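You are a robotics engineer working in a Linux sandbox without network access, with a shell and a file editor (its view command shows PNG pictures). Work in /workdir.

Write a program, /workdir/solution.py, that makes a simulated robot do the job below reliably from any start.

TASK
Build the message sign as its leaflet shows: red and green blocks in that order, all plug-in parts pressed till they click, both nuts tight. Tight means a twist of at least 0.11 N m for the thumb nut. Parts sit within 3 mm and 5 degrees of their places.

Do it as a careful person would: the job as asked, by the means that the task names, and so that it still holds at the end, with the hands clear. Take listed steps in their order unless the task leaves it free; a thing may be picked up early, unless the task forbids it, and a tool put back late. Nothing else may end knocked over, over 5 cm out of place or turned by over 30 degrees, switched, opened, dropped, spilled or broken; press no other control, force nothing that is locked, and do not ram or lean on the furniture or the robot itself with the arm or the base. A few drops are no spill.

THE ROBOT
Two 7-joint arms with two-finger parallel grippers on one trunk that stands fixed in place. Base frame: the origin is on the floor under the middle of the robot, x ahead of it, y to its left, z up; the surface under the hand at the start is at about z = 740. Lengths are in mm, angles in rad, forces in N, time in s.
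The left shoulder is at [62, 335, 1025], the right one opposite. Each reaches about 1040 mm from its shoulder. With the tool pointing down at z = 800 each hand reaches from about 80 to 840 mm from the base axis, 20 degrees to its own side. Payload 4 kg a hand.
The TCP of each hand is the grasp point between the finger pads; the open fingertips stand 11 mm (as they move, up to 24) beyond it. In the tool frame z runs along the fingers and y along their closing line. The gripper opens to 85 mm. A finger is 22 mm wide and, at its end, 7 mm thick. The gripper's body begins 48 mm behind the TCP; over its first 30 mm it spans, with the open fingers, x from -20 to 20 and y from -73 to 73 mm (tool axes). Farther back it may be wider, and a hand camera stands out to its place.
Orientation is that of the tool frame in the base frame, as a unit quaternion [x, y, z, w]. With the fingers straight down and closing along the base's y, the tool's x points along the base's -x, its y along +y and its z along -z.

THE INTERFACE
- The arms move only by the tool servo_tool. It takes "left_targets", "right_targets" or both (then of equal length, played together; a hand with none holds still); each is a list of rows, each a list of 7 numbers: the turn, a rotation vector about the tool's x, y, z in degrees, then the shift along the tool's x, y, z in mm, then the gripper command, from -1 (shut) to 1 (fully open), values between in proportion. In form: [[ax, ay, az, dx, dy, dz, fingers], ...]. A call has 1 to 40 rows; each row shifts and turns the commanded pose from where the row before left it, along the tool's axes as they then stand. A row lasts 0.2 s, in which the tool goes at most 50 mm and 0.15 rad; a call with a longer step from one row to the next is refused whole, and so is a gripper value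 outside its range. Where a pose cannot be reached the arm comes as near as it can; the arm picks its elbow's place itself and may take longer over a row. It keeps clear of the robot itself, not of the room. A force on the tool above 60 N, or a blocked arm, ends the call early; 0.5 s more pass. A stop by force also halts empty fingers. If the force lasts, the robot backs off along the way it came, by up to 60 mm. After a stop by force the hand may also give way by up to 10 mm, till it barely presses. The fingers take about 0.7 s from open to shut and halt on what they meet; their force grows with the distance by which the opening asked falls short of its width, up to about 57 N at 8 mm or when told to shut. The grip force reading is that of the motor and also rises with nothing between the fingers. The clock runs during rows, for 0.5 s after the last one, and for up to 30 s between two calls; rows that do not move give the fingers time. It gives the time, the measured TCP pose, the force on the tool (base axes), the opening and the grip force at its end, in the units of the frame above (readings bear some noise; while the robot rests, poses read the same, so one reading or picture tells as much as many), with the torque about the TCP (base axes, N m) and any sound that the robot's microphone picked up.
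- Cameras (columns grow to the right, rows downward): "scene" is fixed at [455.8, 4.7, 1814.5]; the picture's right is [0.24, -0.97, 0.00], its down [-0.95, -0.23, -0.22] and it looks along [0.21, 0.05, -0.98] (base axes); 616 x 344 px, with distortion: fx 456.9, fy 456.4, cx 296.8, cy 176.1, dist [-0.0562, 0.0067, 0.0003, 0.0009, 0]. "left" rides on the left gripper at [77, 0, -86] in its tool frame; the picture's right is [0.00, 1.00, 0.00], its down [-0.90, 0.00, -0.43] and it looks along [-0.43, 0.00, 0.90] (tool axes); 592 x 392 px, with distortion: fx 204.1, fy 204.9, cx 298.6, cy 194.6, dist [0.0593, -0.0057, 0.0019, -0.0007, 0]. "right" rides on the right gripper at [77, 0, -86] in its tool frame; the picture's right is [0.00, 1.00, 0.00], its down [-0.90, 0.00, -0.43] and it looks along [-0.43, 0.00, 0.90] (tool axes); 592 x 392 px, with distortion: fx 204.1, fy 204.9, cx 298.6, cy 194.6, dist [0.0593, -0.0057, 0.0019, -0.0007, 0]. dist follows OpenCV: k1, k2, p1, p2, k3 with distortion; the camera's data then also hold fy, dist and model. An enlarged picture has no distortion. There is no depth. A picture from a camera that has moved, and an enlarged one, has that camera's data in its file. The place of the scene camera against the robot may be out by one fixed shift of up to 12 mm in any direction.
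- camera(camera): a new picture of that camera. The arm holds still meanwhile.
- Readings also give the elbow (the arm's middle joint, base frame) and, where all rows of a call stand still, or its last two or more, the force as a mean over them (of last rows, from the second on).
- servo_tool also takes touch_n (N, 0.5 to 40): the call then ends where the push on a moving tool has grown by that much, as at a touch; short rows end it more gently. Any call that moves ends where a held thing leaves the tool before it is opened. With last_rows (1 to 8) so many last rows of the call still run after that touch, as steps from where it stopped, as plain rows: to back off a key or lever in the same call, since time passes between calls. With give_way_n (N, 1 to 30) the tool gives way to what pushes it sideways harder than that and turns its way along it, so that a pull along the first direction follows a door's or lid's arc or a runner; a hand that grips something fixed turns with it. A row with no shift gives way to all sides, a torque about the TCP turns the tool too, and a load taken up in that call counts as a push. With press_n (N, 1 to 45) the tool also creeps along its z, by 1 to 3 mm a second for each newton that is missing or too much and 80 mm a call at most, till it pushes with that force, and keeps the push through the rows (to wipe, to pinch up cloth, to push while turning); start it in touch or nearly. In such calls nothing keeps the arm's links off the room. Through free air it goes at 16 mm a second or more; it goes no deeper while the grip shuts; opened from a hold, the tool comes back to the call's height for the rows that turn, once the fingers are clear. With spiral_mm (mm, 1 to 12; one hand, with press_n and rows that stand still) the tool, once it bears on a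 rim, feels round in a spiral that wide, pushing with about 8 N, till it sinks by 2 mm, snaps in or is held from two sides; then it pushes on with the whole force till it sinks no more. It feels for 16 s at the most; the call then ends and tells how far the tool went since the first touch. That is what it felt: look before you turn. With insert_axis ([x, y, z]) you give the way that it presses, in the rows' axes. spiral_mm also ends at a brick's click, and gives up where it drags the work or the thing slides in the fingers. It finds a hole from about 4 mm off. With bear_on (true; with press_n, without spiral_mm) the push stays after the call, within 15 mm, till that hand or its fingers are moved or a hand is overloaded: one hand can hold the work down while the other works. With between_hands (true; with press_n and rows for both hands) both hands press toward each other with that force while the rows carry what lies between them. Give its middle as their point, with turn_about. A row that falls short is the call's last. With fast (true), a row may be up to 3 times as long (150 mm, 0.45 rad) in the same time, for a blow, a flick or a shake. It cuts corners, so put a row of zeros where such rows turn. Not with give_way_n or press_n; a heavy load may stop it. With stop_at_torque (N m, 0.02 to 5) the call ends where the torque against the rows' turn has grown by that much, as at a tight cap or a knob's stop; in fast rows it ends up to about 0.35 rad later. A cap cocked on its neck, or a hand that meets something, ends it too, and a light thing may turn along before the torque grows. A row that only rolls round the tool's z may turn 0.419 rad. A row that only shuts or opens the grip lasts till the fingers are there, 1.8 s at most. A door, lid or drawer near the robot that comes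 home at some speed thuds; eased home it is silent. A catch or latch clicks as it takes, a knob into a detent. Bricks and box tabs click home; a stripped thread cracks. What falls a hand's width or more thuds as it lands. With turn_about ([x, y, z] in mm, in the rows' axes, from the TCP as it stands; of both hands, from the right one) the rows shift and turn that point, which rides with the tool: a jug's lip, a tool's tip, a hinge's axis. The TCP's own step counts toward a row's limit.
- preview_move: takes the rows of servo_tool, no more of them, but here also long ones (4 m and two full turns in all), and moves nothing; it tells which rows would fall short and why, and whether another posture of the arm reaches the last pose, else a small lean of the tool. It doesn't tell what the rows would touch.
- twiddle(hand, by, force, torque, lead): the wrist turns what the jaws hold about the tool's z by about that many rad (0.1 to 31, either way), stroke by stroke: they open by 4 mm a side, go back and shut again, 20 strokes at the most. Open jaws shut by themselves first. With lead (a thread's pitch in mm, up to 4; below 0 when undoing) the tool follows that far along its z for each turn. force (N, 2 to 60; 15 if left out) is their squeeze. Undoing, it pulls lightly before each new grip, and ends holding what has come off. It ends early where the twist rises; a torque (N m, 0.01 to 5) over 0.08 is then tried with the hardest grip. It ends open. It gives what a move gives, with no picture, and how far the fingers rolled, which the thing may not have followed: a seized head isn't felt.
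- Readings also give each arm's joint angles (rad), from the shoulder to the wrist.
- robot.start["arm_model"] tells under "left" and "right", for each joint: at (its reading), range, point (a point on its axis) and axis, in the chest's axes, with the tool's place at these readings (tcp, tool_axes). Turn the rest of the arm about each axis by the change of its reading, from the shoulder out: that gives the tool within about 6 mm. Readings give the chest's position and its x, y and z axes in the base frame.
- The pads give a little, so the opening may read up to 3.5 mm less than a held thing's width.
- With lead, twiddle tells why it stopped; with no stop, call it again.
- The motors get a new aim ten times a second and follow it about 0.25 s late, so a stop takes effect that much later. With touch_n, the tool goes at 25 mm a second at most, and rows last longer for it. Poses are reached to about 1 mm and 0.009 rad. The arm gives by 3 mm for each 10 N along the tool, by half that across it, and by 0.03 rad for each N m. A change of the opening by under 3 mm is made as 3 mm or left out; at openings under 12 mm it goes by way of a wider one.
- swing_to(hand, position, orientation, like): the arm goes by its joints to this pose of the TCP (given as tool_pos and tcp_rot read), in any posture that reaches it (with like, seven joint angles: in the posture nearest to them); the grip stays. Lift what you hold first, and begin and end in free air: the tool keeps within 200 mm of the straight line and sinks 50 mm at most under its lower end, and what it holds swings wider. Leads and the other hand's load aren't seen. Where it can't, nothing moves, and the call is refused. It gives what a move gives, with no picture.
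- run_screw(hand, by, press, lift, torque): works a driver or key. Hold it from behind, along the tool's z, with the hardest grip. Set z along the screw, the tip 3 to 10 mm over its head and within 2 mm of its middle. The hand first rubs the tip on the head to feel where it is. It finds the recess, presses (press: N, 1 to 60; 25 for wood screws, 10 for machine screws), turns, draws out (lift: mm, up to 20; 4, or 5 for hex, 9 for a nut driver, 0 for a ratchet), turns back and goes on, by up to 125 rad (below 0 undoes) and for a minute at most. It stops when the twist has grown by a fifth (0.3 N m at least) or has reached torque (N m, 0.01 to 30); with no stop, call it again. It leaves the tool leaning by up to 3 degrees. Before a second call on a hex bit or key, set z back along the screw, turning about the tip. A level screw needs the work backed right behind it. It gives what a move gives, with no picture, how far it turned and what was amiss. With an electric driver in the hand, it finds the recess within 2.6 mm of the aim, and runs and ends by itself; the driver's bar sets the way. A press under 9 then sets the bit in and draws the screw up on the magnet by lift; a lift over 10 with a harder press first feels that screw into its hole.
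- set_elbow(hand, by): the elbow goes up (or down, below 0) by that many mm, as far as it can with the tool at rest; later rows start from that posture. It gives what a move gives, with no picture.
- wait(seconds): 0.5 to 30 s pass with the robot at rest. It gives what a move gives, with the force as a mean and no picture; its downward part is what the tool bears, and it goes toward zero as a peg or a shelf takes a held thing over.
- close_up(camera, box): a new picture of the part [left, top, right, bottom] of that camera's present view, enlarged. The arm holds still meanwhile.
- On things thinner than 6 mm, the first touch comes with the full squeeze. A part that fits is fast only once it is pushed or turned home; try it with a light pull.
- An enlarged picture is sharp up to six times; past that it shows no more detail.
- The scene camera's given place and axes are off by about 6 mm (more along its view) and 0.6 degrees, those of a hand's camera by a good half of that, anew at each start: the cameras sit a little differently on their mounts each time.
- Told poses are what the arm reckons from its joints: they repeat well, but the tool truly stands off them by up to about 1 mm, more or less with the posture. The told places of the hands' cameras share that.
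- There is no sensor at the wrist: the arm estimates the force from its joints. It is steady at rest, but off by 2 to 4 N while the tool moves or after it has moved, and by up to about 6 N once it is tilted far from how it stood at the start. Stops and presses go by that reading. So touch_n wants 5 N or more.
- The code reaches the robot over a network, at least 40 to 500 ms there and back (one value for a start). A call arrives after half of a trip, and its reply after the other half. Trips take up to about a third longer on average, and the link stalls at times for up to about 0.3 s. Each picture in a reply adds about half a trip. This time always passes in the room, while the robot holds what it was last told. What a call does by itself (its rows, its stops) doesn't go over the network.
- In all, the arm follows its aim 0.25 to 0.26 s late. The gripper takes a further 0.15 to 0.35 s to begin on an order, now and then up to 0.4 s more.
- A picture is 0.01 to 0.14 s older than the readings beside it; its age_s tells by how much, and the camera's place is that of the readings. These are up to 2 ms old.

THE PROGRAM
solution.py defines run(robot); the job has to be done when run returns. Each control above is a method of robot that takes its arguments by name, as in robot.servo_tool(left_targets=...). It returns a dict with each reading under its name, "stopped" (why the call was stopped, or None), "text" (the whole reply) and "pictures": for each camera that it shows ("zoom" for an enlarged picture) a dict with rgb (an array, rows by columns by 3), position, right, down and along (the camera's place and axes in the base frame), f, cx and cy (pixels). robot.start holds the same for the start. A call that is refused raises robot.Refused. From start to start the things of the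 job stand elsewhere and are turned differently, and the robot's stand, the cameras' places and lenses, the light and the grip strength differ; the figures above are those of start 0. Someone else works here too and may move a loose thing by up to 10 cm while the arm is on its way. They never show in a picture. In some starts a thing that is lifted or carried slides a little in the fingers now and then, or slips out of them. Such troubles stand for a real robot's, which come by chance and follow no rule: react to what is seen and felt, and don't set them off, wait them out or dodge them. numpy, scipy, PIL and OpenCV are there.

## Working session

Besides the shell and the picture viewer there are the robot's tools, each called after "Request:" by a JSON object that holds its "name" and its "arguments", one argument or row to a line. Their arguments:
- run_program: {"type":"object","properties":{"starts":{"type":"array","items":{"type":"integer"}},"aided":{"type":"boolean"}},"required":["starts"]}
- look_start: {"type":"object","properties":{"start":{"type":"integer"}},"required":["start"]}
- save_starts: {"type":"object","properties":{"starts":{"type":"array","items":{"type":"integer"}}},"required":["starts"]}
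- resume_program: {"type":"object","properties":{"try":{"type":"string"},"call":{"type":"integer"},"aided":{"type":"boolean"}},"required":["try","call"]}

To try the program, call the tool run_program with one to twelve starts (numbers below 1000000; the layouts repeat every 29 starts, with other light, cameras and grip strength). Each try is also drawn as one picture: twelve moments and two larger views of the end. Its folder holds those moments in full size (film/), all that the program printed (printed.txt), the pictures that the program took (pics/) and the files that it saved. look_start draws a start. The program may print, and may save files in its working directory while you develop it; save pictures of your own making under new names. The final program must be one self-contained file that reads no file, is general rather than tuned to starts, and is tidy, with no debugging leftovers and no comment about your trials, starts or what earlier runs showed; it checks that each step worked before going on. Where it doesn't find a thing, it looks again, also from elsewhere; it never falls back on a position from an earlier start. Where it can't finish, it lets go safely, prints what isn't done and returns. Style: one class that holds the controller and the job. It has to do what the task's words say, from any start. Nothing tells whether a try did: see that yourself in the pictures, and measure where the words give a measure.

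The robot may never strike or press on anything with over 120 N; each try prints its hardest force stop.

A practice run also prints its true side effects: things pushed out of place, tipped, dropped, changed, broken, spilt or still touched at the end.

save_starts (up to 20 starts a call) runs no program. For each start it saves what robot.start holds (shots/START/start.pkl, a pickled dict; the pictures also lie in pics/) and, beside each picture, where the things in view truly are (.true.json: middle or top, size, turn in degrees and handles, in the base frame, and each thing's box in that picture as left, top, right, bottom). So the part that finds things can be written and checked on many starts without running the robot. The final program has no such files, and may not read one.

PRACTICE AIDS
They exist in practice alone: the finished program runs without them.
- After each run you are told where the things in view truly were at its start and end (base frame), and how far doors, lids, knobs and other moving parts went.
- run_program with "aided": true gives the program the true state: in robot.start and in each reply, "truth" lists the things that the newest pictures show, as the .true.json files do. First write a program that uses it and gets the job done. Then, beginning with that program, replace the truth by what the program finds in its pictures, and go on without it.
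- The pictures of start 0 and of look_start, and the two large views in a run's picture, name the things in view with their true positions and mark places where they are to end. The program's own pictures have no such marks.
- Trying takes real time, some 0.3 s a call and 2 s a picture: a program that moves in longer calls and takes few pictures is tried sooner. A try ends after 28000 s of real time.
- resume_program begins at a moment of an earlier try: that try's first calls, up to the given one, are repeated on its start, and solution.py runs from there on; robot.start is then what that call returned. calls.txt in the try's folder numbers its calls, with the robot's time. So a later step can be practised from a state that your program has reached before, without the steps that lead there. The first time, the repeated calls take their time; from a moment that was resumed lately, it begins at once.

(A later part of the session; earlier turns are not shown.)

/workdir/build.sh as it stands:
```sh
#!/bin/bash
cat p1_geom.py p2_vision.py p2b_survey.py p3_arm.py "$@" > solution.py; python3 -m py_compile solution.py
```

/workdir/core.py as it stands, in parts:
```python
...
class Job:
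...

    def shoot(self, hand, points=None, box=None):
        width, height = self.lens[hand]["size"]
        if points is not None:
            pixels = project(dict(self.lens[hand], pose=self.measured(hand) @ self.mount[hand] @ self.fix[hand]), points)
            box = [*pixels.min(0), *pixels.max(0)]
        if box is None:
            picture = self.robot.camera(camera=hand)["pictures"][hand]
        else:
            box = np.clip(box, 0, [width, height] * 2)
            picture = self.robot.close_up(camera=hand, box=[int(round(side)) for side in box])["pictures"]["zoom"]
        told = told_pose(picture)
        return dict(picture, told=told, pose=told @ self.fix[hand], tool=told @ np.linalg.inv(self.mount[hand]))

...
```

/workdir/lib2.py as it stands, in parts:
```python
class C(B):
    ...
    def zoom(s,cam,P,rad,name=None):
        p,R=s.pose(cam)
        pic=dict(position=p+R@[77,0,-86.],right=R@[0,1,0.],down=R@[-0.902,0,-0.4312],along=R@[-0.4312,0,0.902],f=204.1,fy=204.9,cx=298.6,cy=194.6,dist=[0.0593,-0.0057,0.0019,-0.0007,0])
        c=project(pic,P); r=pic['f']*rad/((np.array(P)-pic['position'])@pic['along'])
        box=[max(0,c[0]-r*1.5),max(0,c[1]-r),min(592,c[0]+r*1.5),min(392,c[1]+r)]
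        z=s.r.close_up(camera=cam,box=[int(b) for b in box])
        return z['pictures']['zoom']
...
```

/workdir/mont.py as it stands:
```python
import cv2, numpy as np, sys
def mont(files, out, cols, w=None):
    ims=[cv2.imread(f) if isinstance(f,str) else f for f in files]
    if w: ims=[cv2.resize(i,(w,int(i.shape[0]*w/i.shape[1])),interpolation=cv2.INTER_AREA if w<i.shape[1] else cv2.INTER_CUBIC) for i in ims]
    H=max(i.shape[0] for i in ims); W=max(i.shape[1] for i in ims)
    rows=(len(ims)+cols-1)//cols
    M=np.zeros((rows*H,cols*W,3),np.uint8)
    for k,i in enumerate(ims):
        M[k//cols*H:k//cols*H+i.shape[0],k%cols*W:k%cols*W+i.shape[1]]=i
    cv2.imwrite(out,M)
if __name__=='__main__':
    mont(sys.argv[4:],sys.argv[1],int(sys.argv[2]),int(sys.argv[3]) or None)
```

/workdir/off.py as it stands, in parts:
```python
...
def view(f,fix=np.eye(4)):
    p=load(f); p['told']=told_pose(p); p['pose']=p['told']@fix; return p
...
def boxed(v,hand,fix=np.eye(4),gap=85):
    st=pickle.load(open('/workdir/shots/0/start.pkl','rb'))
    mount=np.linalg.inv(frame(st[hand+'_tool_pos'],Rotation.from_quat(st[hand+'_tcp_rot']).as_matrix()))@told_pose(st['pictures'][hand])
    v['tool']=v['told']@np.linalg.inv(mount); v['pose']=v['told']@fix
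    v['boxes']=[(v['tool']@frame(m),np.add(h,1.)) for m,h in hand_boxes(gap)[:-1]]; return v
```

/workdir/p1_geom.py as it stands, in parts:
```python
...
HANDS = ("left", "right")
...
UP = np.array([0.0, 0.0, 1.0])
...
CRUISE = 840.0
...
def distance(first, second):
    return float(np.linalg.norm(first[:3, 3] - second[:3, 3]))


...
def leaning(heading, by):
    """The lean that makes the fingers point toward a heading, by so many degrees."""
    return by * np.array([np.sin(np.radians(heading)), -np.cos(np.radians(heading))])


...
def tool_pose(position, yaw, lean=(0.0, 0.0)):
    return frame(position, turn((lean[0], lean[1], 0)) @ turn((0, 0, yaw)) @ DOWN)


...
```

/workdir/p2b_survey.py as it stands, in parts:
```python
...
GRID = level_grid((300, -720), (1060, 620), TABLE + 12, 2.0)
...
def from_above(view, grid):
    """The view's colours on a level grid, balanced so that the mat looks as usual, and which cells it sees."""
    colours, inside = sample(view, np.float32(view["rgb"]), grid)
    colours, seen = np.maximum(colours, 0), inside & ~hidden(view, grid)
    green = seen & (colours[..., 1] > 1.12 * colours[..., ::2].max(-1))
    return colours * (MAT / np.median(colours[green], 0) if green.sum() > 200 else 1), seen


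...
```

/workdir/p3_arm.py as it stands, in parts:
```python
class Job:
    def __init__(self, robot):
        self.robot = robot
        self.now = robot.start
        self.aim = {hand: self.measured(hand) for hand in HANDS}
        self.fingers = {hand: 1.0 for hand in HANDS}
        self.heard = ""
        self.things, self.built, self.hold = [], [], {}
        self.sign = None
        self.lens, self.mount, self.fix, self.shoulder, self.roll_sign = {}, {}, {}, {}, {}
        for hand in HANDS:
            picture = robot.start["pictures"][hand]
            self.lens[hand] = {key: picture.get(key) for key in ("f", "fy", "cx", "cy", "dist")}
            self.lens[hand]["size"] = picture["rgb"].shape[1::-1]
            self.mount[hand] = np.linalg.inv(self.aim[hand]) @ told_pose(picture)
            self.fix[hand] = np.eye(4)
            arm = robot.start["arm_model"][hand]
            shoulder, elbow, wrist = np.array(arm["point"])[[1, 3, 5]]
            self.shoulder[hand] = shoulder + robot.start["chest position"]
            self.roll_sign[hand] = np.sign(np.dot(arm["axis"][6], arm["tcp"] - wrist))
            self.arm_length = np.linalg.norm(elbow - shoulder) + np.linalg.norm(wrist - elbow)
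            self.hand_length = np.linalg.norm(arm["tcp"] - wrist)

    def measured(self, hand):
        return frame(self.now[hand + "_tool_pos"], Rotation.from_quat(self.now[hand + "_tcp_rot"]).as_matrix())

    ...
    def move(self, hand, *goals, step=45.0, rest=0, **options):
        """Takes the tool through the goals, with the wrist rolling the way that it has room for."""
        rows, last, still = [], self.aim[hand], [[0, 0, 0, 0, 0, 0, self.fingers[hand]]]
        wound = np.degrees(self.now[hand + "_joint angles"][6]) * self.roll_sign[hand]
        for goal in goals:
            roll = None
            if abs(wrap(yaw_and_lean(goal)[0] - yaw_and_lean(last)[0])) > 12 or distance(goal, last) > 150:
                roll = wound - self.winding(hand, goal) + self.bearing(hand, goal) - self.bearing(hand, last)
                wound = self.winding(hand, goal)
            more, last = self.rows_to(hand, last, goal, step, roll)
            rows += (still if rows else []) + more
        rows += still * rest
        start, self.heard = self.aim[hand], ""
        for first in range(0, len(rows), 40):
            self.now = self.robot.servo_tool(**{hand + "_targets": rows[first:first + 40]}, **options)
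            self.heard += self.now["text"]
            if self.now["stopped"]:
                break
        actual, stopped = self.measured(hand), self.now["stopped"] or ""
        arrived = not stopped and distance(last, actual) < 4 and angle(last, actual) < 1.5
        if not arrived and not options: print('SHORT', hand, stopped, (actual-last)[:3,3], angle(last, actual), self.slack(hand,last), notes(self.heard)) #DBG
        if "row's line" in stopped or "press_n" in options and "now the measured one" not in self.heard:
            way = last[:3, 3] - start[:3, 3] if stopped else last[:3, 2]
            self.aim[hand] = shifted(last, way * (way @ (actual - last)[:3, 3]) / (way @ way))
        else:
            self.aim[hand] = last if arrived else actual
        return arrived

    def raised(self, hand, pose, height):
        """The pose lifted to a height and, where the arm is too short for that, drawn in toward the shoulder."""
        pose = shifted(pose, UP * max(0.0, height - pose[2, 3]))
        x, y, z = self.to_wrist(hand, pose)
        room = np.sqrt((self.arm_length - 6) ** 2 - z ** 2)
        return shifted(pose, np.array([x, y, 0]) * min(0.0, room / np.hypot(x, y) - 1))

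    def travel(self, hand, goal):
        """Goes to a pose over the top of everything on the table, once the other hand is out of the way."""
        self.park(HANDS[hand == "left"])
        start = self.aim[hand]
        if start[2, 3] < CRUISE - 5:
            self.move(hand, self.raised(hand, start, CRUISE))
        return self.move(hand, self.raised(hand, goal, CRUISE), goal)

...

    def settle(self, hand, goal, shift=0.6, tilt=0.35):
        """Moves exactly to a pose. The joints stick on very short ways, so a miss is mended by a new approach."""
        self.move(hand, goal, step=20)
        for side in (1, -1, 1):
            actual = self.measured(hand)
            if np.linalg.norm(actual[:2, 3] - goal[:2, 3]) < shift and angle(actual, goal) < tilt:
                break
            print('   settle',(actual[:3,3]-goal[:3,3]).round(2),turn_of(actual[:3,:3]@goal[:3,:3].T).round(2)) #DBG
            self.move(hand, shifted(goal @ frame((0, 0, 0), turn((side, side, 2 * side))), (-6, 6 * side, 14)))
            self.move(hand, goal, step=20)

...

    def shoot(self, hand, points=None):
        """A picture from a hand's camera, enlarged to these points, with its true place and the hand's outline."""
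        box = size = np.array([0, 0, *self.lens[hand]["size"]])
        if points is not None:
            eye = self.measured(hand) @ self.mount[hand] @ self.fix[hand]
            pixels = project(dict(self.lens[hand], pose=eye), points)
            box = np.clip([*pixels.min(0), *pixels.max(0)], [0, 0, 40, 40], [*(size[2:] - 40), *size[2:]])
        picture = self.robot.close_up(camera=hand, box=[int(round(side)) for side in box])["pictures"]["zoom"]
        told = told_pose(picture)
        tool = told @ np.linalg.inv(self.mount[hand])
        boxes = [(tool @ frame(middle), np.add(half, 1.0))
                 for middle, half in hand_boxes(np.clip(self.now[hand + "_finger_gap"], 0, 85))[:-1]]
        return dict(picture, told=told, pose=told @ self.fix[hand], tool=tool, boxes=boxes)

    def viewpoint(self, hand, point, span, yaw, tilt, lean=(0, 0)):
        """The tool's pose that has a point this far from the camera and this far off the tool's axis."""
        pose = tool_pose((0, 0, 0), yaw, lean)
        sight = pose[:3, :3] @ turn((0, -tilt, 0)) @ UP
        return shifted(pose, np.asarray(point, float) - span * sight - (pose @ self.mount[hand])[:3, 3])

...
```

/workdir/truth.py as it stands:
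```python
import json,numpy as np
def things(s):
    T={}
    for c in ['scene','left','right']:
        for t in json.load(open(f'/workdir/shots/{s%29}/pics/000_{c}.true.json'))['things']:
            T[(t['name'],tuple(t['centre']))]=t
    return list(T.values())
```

View /workdir/tmp/m.png

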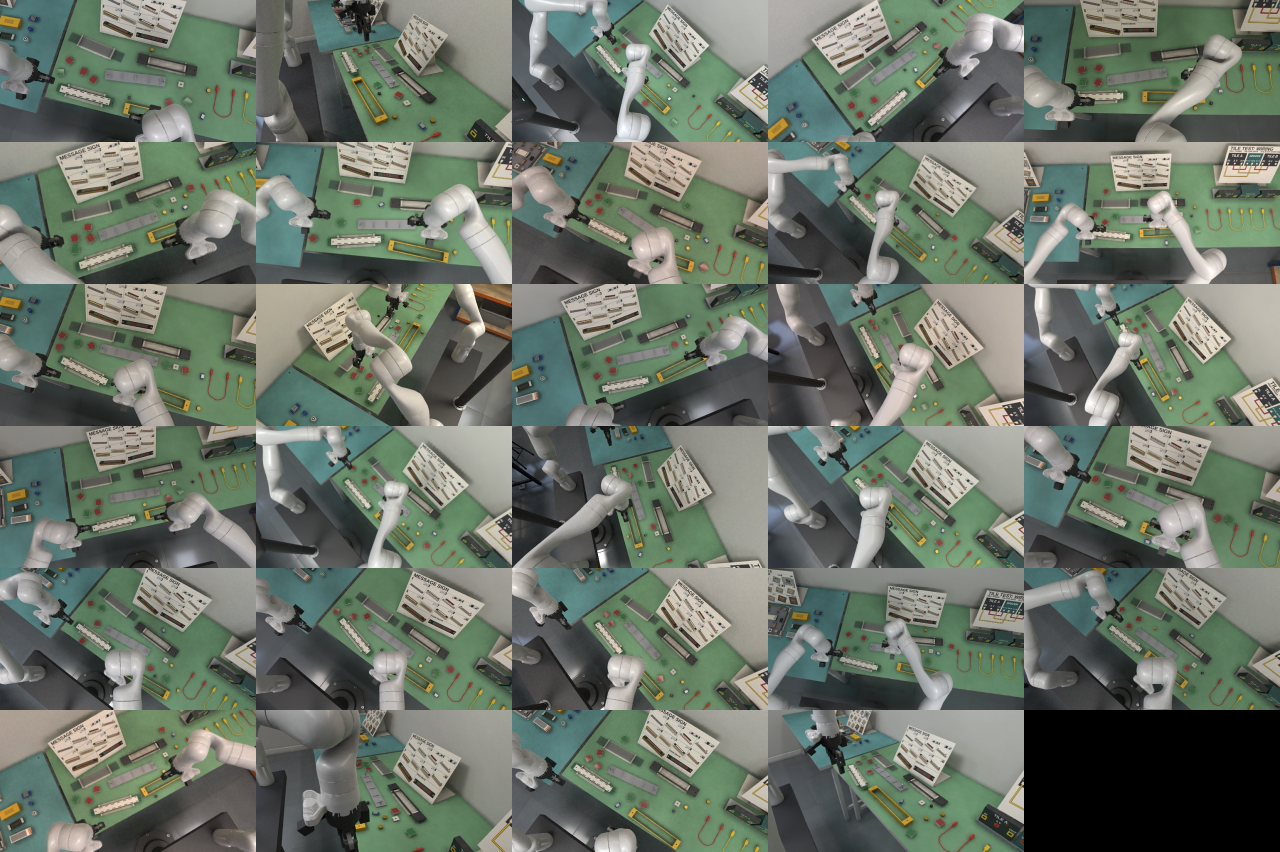

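```bash
cd /workdir && python3 - <<'E'
s=open('p3_arm.py').read()
old=s[s.index('    def travel(self'):s.index('    def settle(self')]
new='''    def swing(self, hand, goal, like):
        """Goes to a pose by the joints. That also renews the arm's own aim, which creeps after every touch."""
        try:
            self.now = self.robot.swing_to(hand=hand, position=goal[:3, 3].tolist(), like=list(like),
                                           orientation=Rotation.from_matrix(goal[:3, :3]).as_quat().tolist())
        except self.robot.Refused as why:
            print('refused',why) #DBG
            return
        self.aim[hand] = self.measured(hand) if self.now["stopped"] else goal

    def travel(self, hand, goal):
        """Goes to a pose over the top of everything on the table, once the other hand is out of the way."""
        self.park(HANDS[hand == "left"])
        self.rise(hand, CRUISE)
        above = self.raised(hand, goal, CRUISE)
        self.move(hand, above)
        if hand in self.touched:
            self.swing(hand, above, self.now[hand + "_joint angles"])
            self.touched.remove(hand)
        if distance(self.aim[hand], goal) > 1:
            self.move(hand, goal)

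    def rise(self, hand, height):
        if self.aim[hand][2, 3] < height - 5:
            self.move(hand, self.raised(hand, self.aim[hand], height))

    def park(self, hand):
        side = 1 if hand == "left" else -1
        spot = tool_pose((430, side * 520, 1000), -side * 90)
        if distance(self.aim[hand], spot) > 10:
            self.rise(hand, CRUISE + 40)
            self.move(hand, spot)
            self.swing(hand, spot, np.array([-0.45, 0.3, 0, 1.6, 0, 1.2, -1.1]) * [side, 1, 1, 1, 1, 1, side])

'''
s=s.replace(old,new).replace('''        self.heard = ""
        self.things''','''        self.heard, self.touched = "", set()
        self.things''').replace('''        actual, stopped = self.measured(hand), self.now["stopped"] or ""
''','''        actual, stopped = self.measured(hand), self.now["stopped"] or ""
        if stopped or "press_n" in options:
            self.touched.update(HANDS)
''').replace('''    def shoot(self, hand, points=None):''','''    def shoot(self, hand, points=None, box=None):''').replace('''        box = size = np.array([0, 0, *self.lens[hand]["size"]])
''','''        size = np.array([0, 0, *self.lens[hand]["size"]])
        box = size if box is None else np.tile(size[2:], 2) * box
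''')
open('p3_arm.py','w').write(s)
E
cat > ex10.py <<'E'


def run(robot):
    j=Job(robot)
    for hand, yaw, places in (("left", -90, (380, 210, 40)), ("right", 90, (20, -110, -280, -450))):
        for y in places:
            j.travel(hand, tool_pose((625, y, 1000), yaw, leaning(0, 8)))
            j.shoot(hand, box=(0.12,0,0.88,0.77))
    for y in (-60,):
        j.travel('right', j.viewpoint('right',(950,y,790),380,180,8,leaning(0,55)))
        j.shoot('right', box=(0.2,0,0.8,0.6))
    j.park('right'); print(j.now['clock'],np.round(j.now['left_joint angles'],1),np.round(j.now['right_joint angles'],1))
E
./build.sh ex10.py
```

```text
(no output)
```

Request:
{"name": "run_program", "arguments": {
  "starts": [13,15,18,22,24,25,27,28]
}}

```text
start 13: the program ran to its end; ended at 47 s after 22 calls; force stops 0; side effects: none; picture: runs/014_start13/film.png
truly, at the start (base frame, mm): sign back plate middle [517.0, -39.0, 764.0], turned -92.0 degrees; driver board middle [401.0, 116.0, 758.0], turned -91.0 degrees; sign surround middle [399.0, -242.0, 752.0], turned -82.0 degrees; sign window middle [698.0, 131.0, 755.0], turned -96.0 degrees; sign bezel middle [696.0, -276.0, 756.0], turned -92.0 degrees; green dot matrix block middle [596.0, 229.0, 747.0], turned -74.0 degrees; red dot matrix block middle [596.0, -35.0, 747.0], turned 81.0 degrees; red dot matrix block middle [495.0, -280.0, 747.0], turned -71.0 degrees; green dot matrix block middle [526.0, -495.0, 747.0], turned -7.0 degrees; red dot matrix block middle [492.0, 272.0, 747.0], turned 89.0 degrees; red dot matrix block middle [499.0, 208.0, 747.0], turned -98.0 degrees; controller card middle [502.0, -401.0, 747.0], turned -76.0 degrees; buzzer middle [528.0,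 -357.0, 748.0], turned 122.0 degrees; thumb nut middle [449.0, -473.0, 747.0], turned -73.0 degrees; thumb nut middle [602.0, -515.0, 747.0], turned -165.0 degrees; parts rest middle [401.0, 116.0, 747.0], turned -91.0 degrees
truly, at the end (base frame, mm): sign back plate middle [517.0, -39.0, 764.0], turned -92.0 degrees; driver board middle [401.0, 116.0, 758.0], turned -91.0 degrees; sign surround middle [399.0, -242.0, 752.0], turned -82.0 degrees; sign window middle [698.0, 131.0, 755.0], turned -96.0 degrees; sign bezel middle [696.0, -276.0, 756.0], turned -92.0 degrees; green dot matrix block middle [596.0, 229.0, 747.0], turned -74.0 degrees; red dot matrix block middle [596.0, -35.0, 747.0], turned 81.0 degrees; red dot matrix block middle [495.0, -280.0, 747.0], turned -71.0 degrees; green dot matrix block middle [526.0, -495.0, 747.0], turned -7.0 degrees; red dot matrix block middle [492.0, 272.0, 747.0], turned 89.0 degrees; red dot matrix block middle [499.0, 208.0, 747.0], turned -98.0 degrees; controller card middle [502.0, -401.0, 747.0], turned -76.0 degrees; buzzer middle [528.0, -357.0, 748.0], turned 122.0 degrees; thumb nut middle [449.0, -473.0, 747.0], turned -73.0 degrees; thumb nut middle [602.0, -515.0, 747.0], turned -165.0 degrees; power lead middle [519.0, -625.0, 743.0]
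47.2 [-0.4  0.3  0.   1.7 -0.   1.2 -1.1] [ 0.2  0.4  0.9  1.7 -0.3  1.2 -0.7]

start 15: the program ran to its end; ended at 48 s after 22 calls; force stops 0; side effects: none; picture: runs/014_start15/film.png
truly, at the start (base frame, mm): sign back plate middle [714.0, -36.0, 764.0], turned -93.0 degrees; driver board middle [550.0, 140.0, 758.0], turned -88.0 degrees; sign surround middle [566.0, -245.0, 752.0], turned -88.0 degrees; sign window middle [862.0, 208.0, 755.0], turned -90.0 degrees; sign bezel middle [862.0, -235.0, 756.0], turned -89.0 degrees; green dot matrix block middle [651.0, 307.0, 747.0], turned -104.0 degrees; red dot matrix block middle [779.0, 328.0, 747.0], turned -144.0 degrees; red dot matrix block middle [643.0, -254.0, 747.0], turned 126.0 degrees; green dot matrix block middle [676.0, -348.0, 747.0], turned -66.0 degrees; red dot matrix block middle [649.0, 232.0, 747.0], turned -81.0 degrees; red dot matrix block middle [711.0, 215.0, 747.0], turned -97.0 degrees; controller card middle [762.0, -239.0, 747.0], turned -79.0 degrees; buzzer middle [724.0, -456.0, 748.0], turned -97.0 degrees; thumb nut middle [503.0, -205.0, 747.0], turned -77.0 degrees; thumb nut middle [633.0, -85.0, 747.0], turned 136.0 degrees; parts rest middle [550.0, 140.0, 747.0], turned -88.0 degrees
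truly, at the end (base frame, mm): sign back plate middle [714.0, -36.0, 764.0], turned -93.0 degrees; driver board middle [550.0, 140.0, 758.0], turned -88.0 degrees; sign surround middle [566.0, -245.0, 752.0], turned -88.0 degrees; sign window middle [862.0, 208.0, 755.0], turned -90.0 degrees; sign bezel middle [862.0, -235.0, 756.0], turned -89.0 degrees; green dot matrix block middle [651.0, 307.0, 747.0], turned -104.0 degrees; red dot matrix block middle [779.0, 328.0, 747.0], turned -144.0 degrees; red dot matrix block middle [643.0, -254.0, 747.0], turned 126.0 degrees; green dot matrix block middle [676.0, -348.0, 747.0], turned -66.0 degrees; red dot matrix block middle [649.0, 232.0, 747.0], turned -81.0 degrees; red dot matrix block middle [711.0, 215.0, 747.0], turned -97.0 degrees; controller card middle [762.0, -239.0, 747.0], turned -79.0 degrees; buzzer middle [724.0, -456.0, 748.0], turned -97.0 degrees; thumb nut middle [503.0, -205.0, 747.0], turned -77.0 degrees; thumb nut middle [633.0, -85.0, 747.0], turned 136.0 degrees; power lead middle [669.0, -575.0, 743.0]
48.1 [-0.5  0.3  0.   1.6 -0.   1.2 -1.1] [ 0.2  0.4  0.9  1.7 -0.3  1.3 -0.7]

start 18: the program ran to its end; ended at 49 s after 23 calls; force stops 0; side effects: none; picture: runs/014_start18/film.png
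truly, at the start (base frame, mm): sign back plate middle [611.0, 70.0, 764.0], turned -87.0 degrees; driver board middle [462.0, 264.0, 758.0], turned -89.0 degrees; sign surround middle [493.0, -94.0, 752.0], turned -92.0 degrees; sign window middle [734.0, 259.0, 755.0], turned -90.0 degrees; sign bezel middle [728.0, -149.0, 756.0], turned -87.0 degrees; green dot matrix block middle [574.0, 391.0, 747.0], turned 80.0 degrees; red dot matrix block middle [549.0, 310.0, 747.0], turned 109.0 degrees; red dot matrix block middle [569.0, -338.0, 747.0], turned 168.0 degrees; green dot matrix block middle [577.0, -203.0, 747.0], turned -90.0 degrees; red dot matrix block middle [578.0, 458.0, 747.0], turned -163.0 degrees; red dot matrix block middle [614.0, 309.0, 747.0], turned 151.0 degrees; controller card middle [649.0, -300.0, 747.0], turned -64.0 degrees; buzzer middle [424.0, -64.0, 748.0], turned -47.0 degrees; thumb nut middle [514.0, -363.0, 747.0], turned 2.0 degrees; thumb nut middle [700.0, -383.0, 747.0], turned 158.0 degrees; parts rest middle [462.0, 264.0, 747.0], turned -89.0 degrees
truly, at the end (base frame, mm): sign back plate middle [611.0, 70.0, 764.0], turned -87.0 degrees; driver board middle [462.0, 264.0, 758.0], turned -89.0 degrees; sign surround middle [493.0, -94.0, 752.0], turned -92.0 degrees; sign window middle [734.0, 259.0, 755.0], turned -90.0 degrees; sign bezel middle [728.0, -149.0, 756.0], turned -87.0 degrees; green dot matrix block middle [574.0, 391.0, 747.0], turned 80.0 degrees; red dot matrix block middle [549.0, 310.0, 747.0], turned 109.0 degrees; red dot matrix block middle [569.0, -338.0, 747.0], turned 168.0 degrees; green dot matrix block middle [577.0, -203.0, 747.0], turned -90.0 degrees; red dot matrix block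 middle [578.0, 458.0, 747.0], turned -163.0 degrees; red dot matrix block middle [614.0, 309.0, 747.0], turned 151.0 degrees; controller card middle [649.0, -300.0, 747.0], turned -64.0 degrees; buzzer middle [424.0, -64.0, 748.0], turned -47.0 degrees; thumb nut middle [514.0, -363.0, 747.0], turned 2.0 degrees; thumb nut middle [700.0, -383.0, 747.0], turned 158.0 degrees; power lead middle [569.0, -475.0, 743.0]
SHORT left  [ 0.50400446 44.4283739   0.53635613] 0.5122783684810107 79.65669012407352 []
SHORT left  [ 1.29880164 43.7084873   0.64539235] 0.6393279708443033 79.97153839647422 []
48.8 [-0.5  0.3  0.   1.7 -0.   1.2 -1.1] [ 0.3  0.4  1.1  1.7 -0.4  1.3 -0.7]

start 22: the program ran to its end; ended at 46 s after 22 calls; force stops 0; side effects: none; picture: runs/014_start22/film.png
truly, at the start (base frame, mm): sign back plate middle [727.0, -59.0, 764.0], turned -90.0 degrees; driver board middle [554.0, 102.0, 758.0], turned -91.0 degrees; sign surround middle [558.0, -263.0, 752.0], turned -88.0 degrees; sign window middle [870.0, 136.0, 755.0], turned -80.0 degrees; sign bezel middle [884.0, -253.0, 756.0], turned -86.0 degrees; green dot matrix block middle [737.0, 167.0, 747.0], turned 170.0 degrees; red dot matrix block middle [635.0, 178.0, 747.0], turned -100.0 degrees; red dot matrix block middle [644.0, -346.0, 747.0], turned 55.0 degrees; green dot matrix block middle [732.0, -282.0, 747.0], turned 150.0 degrees; red dot matrix block middle [722.0, 225.0, 747.0], turned 4.0 degrees; red dot matrix block middle [654.0, 264.0, 747.0], turned 102.0 degrees; controller card middle [715.0, -518.0, 747.0], turned 71.0 degrees; buzzer middle [624.0, -475.0, 748.0], turned 31.0 degrees; thumb nut middle [739.0, -458.0, 747.0], turned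 103.0 degrees; thumb nut middle [623.0, -154.0, 747.0], turned -163.0 degrees; parts rest middle [554.0, 102.0, 747.0], turned -91.0 degrees
truly, at the end (base frame, mm): sign back plate middle [727.0, -59.0, 764.0], turned -90.0 degrees; driver board middle [554.0, 102.0, 758.0], turned -91.0 degrees; sign surround middle [558.0, -263.0, 752.0], turned -88.0 degrees; sign window middle [870.0, 136.0, 755.0], turned -80.0 degrees; sign bezel middle [884.0, -253.0, 756.0], turned -86.0 degrees; green dot matrix block middle [737.0, 167.0, 747.0], turned 170.0 degrees; red dot matrix block middle [635.0, 178.0, 747.0], turned -100.0 degrees; red dot matrix block middle [644.0, -346.0, 747.0], turned 55.0 degrees; green dot matrix block middle [732.0, -282.0, 747.0], turned 150.0 degrees; red dot matrix block middle [722.0, 225.0, 747.0], turned 4.0 degrees; red dot matrix block middle [654.0, 264.0, 747.0], turned 102.0 degrees; controller card middle [715.0, -518.0, 747.0], turned 71.0 degrees; buzzer middle [624.0, -475.0, 748.0], turned 31.0 degrees; thumb nut middle [739.0, -458.0, 747.0], turned 103.0 degrees; thumb nut middle [623.0, -154.0, 747.0], turned -163.0 degrees; power lead middle [669.0, -625.0, 743.0]
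45.9 [-0.5  0.3  0.   1.7  0.   1.2 -1.1] [ 0.2  0.4  0.9  1.7 -0.3  1.2 -0.7]

start 24: the program ran to its end; ended at 45 s after 22 calls; force stops 0; side effects: none; picture: runs/014_start24/film.png
truly, at the start (base frame, mm): sign back plate middle [633.0, 30.0, 764.0], turned -87.0 degrees; driver board middle [522.0, 228.0, 758.0], turned -88.0 degrees; sign surround middle [538.0, -132.0, 752.0], turned -89.0 degrees; sign window middle [819.0, 233.0, 755.0], turned -79.0 degrees; sign bezel middle [778.0, -165.0, 756.0], turned -90.0 degrees; green dot matrix block middle [595.0, 412.0, 747.0], turned -133.0 degrees; red dot matrix block middle [609.0, 277.0, 747.0], turned -155.0 degrees; red dot matrix block middle [638.0, -243.0, 747.0], turned 96.0 degrees; green dot matrix block middle [544.0, -363.0, 747.0], turned -163.0 degrees; red dot matrix block middle [677.0, 407.0, 747.0], turned 51.0 degrees; red dot matrix block middle [701.0, 257.0, 747.0], turned -164.0 degrees; controller card middle [854.0, -132.0, 747.0], turned -2.0 degrees; buzzer middle [682.0, -347.0, 748.0], turned -9.0 degrees; thumb nut middle [488.0, -339.0, 747.0], turned -120.0 degrees; thumb nut middle [724.0, 112.0, 747.0], turned 121.0 degrees; parts rest middle [522.0, 228.0, 747.0], turned -88.0 degrees
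truly, at the end (base frame, mm): sign back plate middle [633.0, 30.0, 764.0], turned -87.0 degrees; driver board middle [522.0, 228.0, 758.0], turned -88.0 degrees; sign surround middle [538.0, -132.0, 752.0], turned -89.0 degrees; sign window middle [819.0, 233.0, 755.0], turned -79.0 degrees; sign bezel middle [778.0, -165.0, 756.0], turned -90.0 degrees; green dot matrix block middle [595.0, 412.0, 747.0], turned -133.0 degrees; red dot matrix block middle [609.0, 277.0, 747.0], turned -155.0 degrees; red dot matrix block middle [638.0, -243.0, 747.0], turned 96.0 degrees; green dot matrix block middle [544.0, -363.0, 747.0], turned -163.0 degrees; red dot matrix block middle [677.0, 407.0, 747.0], turned 51.0 degrees; red dot matrix block middle [701.0, 257.0, 747.0], turned -164.0 degrees; controller card middle [854.0, -132.0, 747.0], turned -2.0 degrees; buzzer middle [682.0, -347.0, 748.0], turned -9.0 degrees; thumb nut middle [488.0, -339.0, 747.0], turned -120.0 degrees; thumb nut middle [724.0, 112.0, 747.0], turned 121.0 degrees; power lead middle [619.0, -525.0, 743.0]
45.2 [-0.5  0.3  0.   1.7 -0.   1.2 -1.1] [ 0.2  0.4  0.9  1.7 -0.3  1.2 -0.7]

start 25: the program ran to its end; ended at 49 s after 22 calls; force stops 0; side effects: none; picture: runs/014_start25/film.png
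truly, at the start (base frame, mm): sign back plate middle [672.0, -50.0, 764.0], turned -94.0 degrees; driver board middle [539.0, 143.0, 758.0], turned -101.0 degrees; sign surround middle [530.0, -215.0, 752.0], turned -90.0 degrees; sign window middle [778.0, 175.0, 755.0], turned -90.0 degrees; sign bezel middle [779.0, -198.0, 756.0], turned -91.0 degrees; green dot matrix block middle [698.0, 356.0, 747.0], turned -135.0 degrees; red dot matrix block middle [694.0, 205.0, 747.0], turned 160.0 degrees; red dot matrix block middle [868.0, -405.0, 747.0], turned 79.0 degrees; green dot matrix block middle [638.0, -318.0, 747.0], turned -91.0 degrees; red dot matrix block middle [649.0, 282.0, 747.0], turned 29.0 degrees; red dot matrix block middle [508.0, 368.0, 747.0], turned -178.0 degrees; controller card middle [797.0, -458.0, 747.0], turned -138.0 degrees; buzzer middle [469.0, -110.0, 748.0], turned 168.0 degrees; thumb nut middle [703.0, -419.0, 747.0], turned 95.0 degrees; thumb nut middle [589.0, -243.0, 747.0], turned 20.0 degrees; buzzer holder middle [690.0, -320.0, 745.0], turned -90.0 degrees
truly, at the end (base frame, mm): sign back plate middle [672.0, -50.0, 764.0], turned -94.0 degrees; driver board middle [539.0, 143.0, 758.0], turned -101.0 degrees; sign surround middle [530.0, -215.0, 752.0], turned -90.0 degrees; sign window middle [778.0, 175.0, 755.0], turned -90.0 degrees; sign bezel middle [779.0, -198.0, 756.0], turned -91.0 degrees; green dot matrix block middle [698.0, 356.0, 747.0], turned -135.0 degrees; red dot matrix block middle [694.0, 205.0, 747.0], turned 160.0 degrees; red dot matrix block middle [868.0, -405.0, 747.0], turned 79.0 degrees; green dot matrix block middle [638.0, -318.0, 747.0], turned -91.0 degrees; red dot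 matrix block middle [649.0, 282.0, 747.0], turned 29.0 degrees; red dot matrix block middle [508.0, 368.0, 747.0], turned -178.0 degrees; controller card middle [797.0, -458.0, 747.0], turned -138.0 degrees; buzzer middle [469.0, -110.0, 748.0], turned 168.0 degrees; thumb nut middle [703.0, -419.0, 747.0], turned 95.0 degrees; thumb nut middle [589.0, -243.0, 747.0], turned 20.0 degrees; power lead middle [619.0, -575.0, 743.0]
49.0 [-0.4  0.3  0.   1.7 -0.   1.2 -1.1] [ 0.2  0.4  0.9  1.7 -0.3  1.2 -0.7]

start 27: the program ran to its end; ended at 53 s after 23 calls; force stops 0; side effects: none; picture: runs/014_start27/film.png
truly, at the start (base frame, mm): sign back plate middle [667.0, 99.0, 764.0], turned -82.0 degrees; driver board middle [535.0, 316.0, 758.0], turned -90.0 degrees; sign surround middle [483.0, -176.0, 752.0], turned -93.0 degrees; sign window middle [782.0, 277.0, 755.0], turned -88.0 degrees; sign bezel middle [817.0, -121.0, 756.0], turned -92.0 degrees; green dot matrix block middle [874.0, 303.0, 747.0], turned 163.0 degrees; red dot matrix block middle [629.0, 423.0, 747.0], turned 147.0 degrees; red dot matrix block middle [570.0, -49.0, 747.0], turned 20.0 degrees; green dot matrix block middle [561.0, 46.0, 747.0], turned 119.0 degrees; red dot matrix block middle [703.0, 382.0, 747.0], turned 21.0 degrees; red dot matrix block middle [618.0, 338.0, 747.0], turned -11.0 degrees; controller card middle [479.0, 85.0, 747.0], turned -111.0 degrees; buzzer middle [636.0, -224.0, 748.0], turned 91.0 degrees; thumb nut middle [805.0, -376.0, 747.0], turned -34.0 degrees; thumb nut middle [699.0, -275.0, 747.0], turned -171.0 degrees; parts rest middle [535.0, 316.0, 747.0], turned -90.0 degrees
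truly, at the end (base frame, mm): sign back plate middle [667.0, 99.0, 764.0], turned -82.0 degrees; driver board middle [535.0, 316.0, 758.0], turned -90.0 degrees; sign surround middle [483.0, -176.0, 752.0], turned -93.0 degrees; sign window middle [782.0, 277.0, 755.0], turned -88.0 degrees; sign bezel middle [817.0, -121.0, 756.0], turned -92.0 degrees; green dot matrix block middle [874.0, 303.0, 747.0], turned 163.0 degrees; red dot matrix block middle [629.0, 423.0, 747.0], turned 147.0 degrees; red dot matrix block middle [570.0, -49.0, 747.0], turned 20.0 degrees; green dot matrix block middle [561.0, 46.0, 747.0], turned 119.0 degrees; red dot matrix block middle [703.0, 382.0, 747.0], turned 21.0 degrees; red dot matrix block middle [618.0, 338.0, 747.0], turned -11.0 degrees; controller card middle [479.0, 85.0, 747.0], turned -111.0 degrees; buzzer middle [636.0, -224.0, 748.0], turned 91.0 degrees; thumb nut middle [805.0, -376.0, 747.0], turned -34.0 degrees; thumb nut middle [699.0, -275.0, 747.0], turned -171.0 degrees; power lead middle [619.0, -475.0, 743.0]
SHORT left  [ 0.57162306 44.80516715  0.66221111] 0.4310647368018578 79.86653480821644 []
SHORT left  [ 0.58429146 44.7075776   0.3852686 ] 0.4445823968757545 80.12883421800689 []
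52.7 [-0.5  0.3  0.   1.7 -0.   1.2 -1.1] [ 0.2  0.4  0.9  1.7 -0.3  1.2 -0.8]

start 28: the program ran to its end; ended at 48 s after 22 calls; force stops 0; side effects: none; picture: runs/014_start28/film.png
truly, at the start (base frame, mm): sign back plate middle [739.0, 103.0, 764.0], turned -91.0 degrees; driver board middle [569.0, 243.0, 758.0], turned -99.0 degrees; sign surround middle [580.0, -115.0, 752.0], turned -90.0 degrees; sign window middle [836.0, 305.0, 755.0], turned -94.0 degrees; sign bezel middle [837.0, -138.0, 756.0], turned -92.0 degrees; green dot matrix block middle [740.0, 456.0, 747.0], turned -118.0 degrees; red dot matrix block middle [666.0, 227.0, 747.0], turned -85.0 degrees; red dot matrix block middle [709.0, -377.0, 747.0], turned -6.0 degrees; green dot matrix block middle [553.0, -330.0, 747.0], turned 104.0 degrees; red dot matrix block middle [664.0, 400.0, 747.0], turned -99.0 degrees; red dot matrix block middle [748.0, 361.0, 747.0], turned -6.0 degrees; controller card middle [654.0, -141.0, 747.0], turned 123.0 degrees; buzzer middle [762.0, -271.0, 748.0], turned -58.0 degrees; thumb nut middle [675.0, -315.0, 747.0], turned 84.0 degrees; thumb nut middle [763.0, -352.0, 747.0], turned 114.0 degrees; parts rest middle [569.0, 243.0, 747.0], turned -99.0 degrees
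truly, at the end (base frame, mm): sign back plate middle [739.0, 103.0, 764.0], turned -91.0 degrees; driver board middle [569.0, 243.0, 758.0], turned -99.0 degrees; sign surround middle [580.0, -115.0, 752.0], turned -90.0 degrees; sign window middle [836.0, 305.0, 755.0], turned -94.0 degrees; sign bezel middle [837.0, -138.0, 756.0], turned -92.0 degrees; green dot matrix block middle [740.0, 456.0, 747.0], turned -118.0 degrees; red dot matrix block middle [666.0, 227.0, 747.0], turned -85.0 degrees; red dot matrix block middle [709.0, -377.0, 747.0], turned -6.0 degrees; green dot matrix block middle [553.0, -330.0, 747.0], turned 104.0 degrees; red dot matrix block middle [664.0, 400.0, 747.0], turned -99.0 degrees; red dot matrix block middle [748.0, 361.0, 747.0], turned -6.0 degrees; controller card middle [654.0, -141.0, 747.0], turned 123.0 degrees; buzzer middle [762.0, -271.0, 748.0], turned -58.0 degrees; thumb nut middle [675.0, -315.0, 747.0], turned 84.0 degrees; thumb nut middle [763.0, -352.0, 747.0], turned 114.0 degrees; power lead middle [669.0, -475.0, 743.0]
47.8 [-0.5  0.3  0.   1.7 -0.   1.2 -1.1] [ 0.2  0.4  0.9  1.7 -0.3  1.2 -0.7]
```

```bash
cd /workdir && sed -i 's/np.array(\[-0.45, 0.3, 0, 1.6, 0, 1.2, -1.1\]) \* \[side, 1, 1, 1, 1, 1, side\]/(-0.45, 0.3, 0, 1.6, 0, 1.2, -1.1)/' p3_arm.py && python3 mont.py tmp/m.png 3 430 $(for s in 13 15 18 22 24 25 27 28; do ls runs/014_start$s/pics/*zoom.png | tail -1; done) $(ls runs/014_start22/pics/*zoom.png | sed -n 4p)
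```

```text
(no output)
```

View /workdir/tmp/m.png

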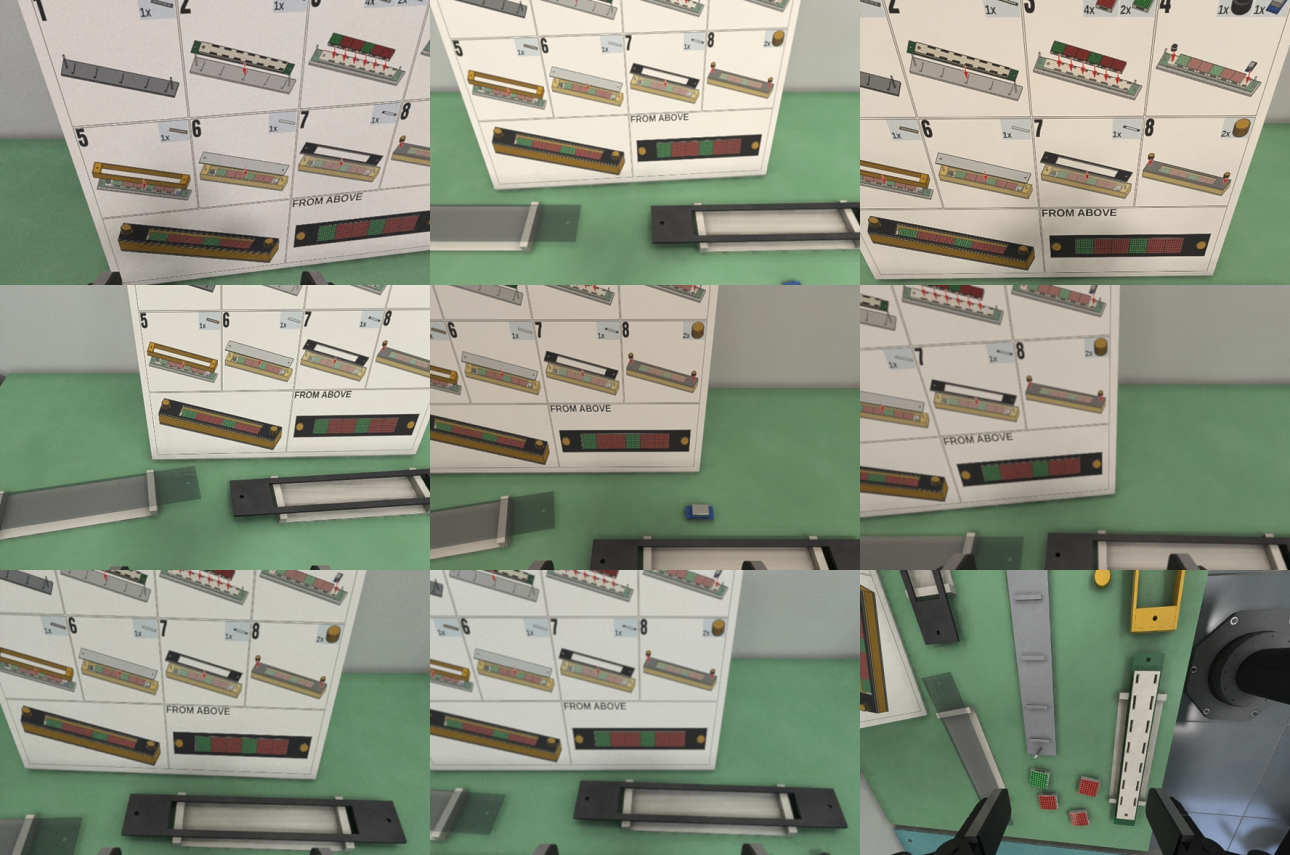

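```bash
cd /workdir && cat > tmp/lf.py <<'E'
import sys; sys.path.insert(0,'/workdir')
exec(open('/workdir/off.py').read())
from truth import things
def ray(v,u,w): return v['pose'][:3,:3]@np.array([(u-v['cx'])/v['f'],(w-v['cy'])/v['f'],1])
v=view(sorted(glob.glob('runs/014_start15/pics/*zoom.png'))[-1]); k=v['rgb'].shape[1]/430; c=v['pose'][:3,3]
def on(u,w,p0,n): r=ray(v,u*k,w*k); return c+r*((p0-c)@n)/(r@n)
A=on(496-430,187,np.array([0,0,741.]),UP); B=on(767-430,174,np.array([0,0,741.]),UP); print(A,B,np.linalg.norm(A-B),c)
e=(B-A)/np.linalg.norm(B-A); back=np.cross(UP,e)
for t in (50,55,60,65,70,75):
    n=np.cross(e,back*np.cos(np.radians(t))+UP*np.sin(np.radians(t)))
    C=on(437-430,0,A,n); D=on(803-430,0,A,n); print(t,(C-A)@e,(D-B)@e,C)
ims=[]
for s in (13,22,24,27):
    vs=[boxed(view(f),'left') for f in sorted(glob.glob(f'runs/014_start{s}/pics/*zoom.png'))[:7]]
    sights=[from_above(v,GRID) for v in vs]
    aside=np.array([np.where(seen,np.linalg.norm(GRID[...,:2]-v["pose"][:2,3],axis=2),np.inf) for v,(_,seen) in zip(vs,sights)])
    im=np.take_along_axis(np.array([c for c,_ in sights]),aside.argmin(0)[None,...,None],0)[0]*np.isfinite(aside.min(0))[...,None]
    ims.append(np.uint8(np.clip(im,0,255))[::-1,::-1,::-1])
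mont(ims,'tmp/m.png',2,640)
E
python3 tmp/lf.py
```

```text
[928.44 171.25 741.  ] [ 954.89 -251.07  741.  ] 423.1462581437815 [ 670.8  -60.5 1048.3]
50 -15.203274128152142 19.67928820643459 [1074.26  195.61  916.25]
55 -4.231715150309446 9.253531625246541 [1055.05  183.42  922.54]
60 6.150975580215359 -0.6494161978351185 [1036.86  171.87  928.49]
65 16.138738835879398 -10.20960667867938 [1019.37  160.77  934.21]
70 25.899202796184497 -19.58453555338545 [1002.28  149.92  939.81]
75 35.585540999092075 -28.920001975499574 [985.32 139.15 945.36]
```

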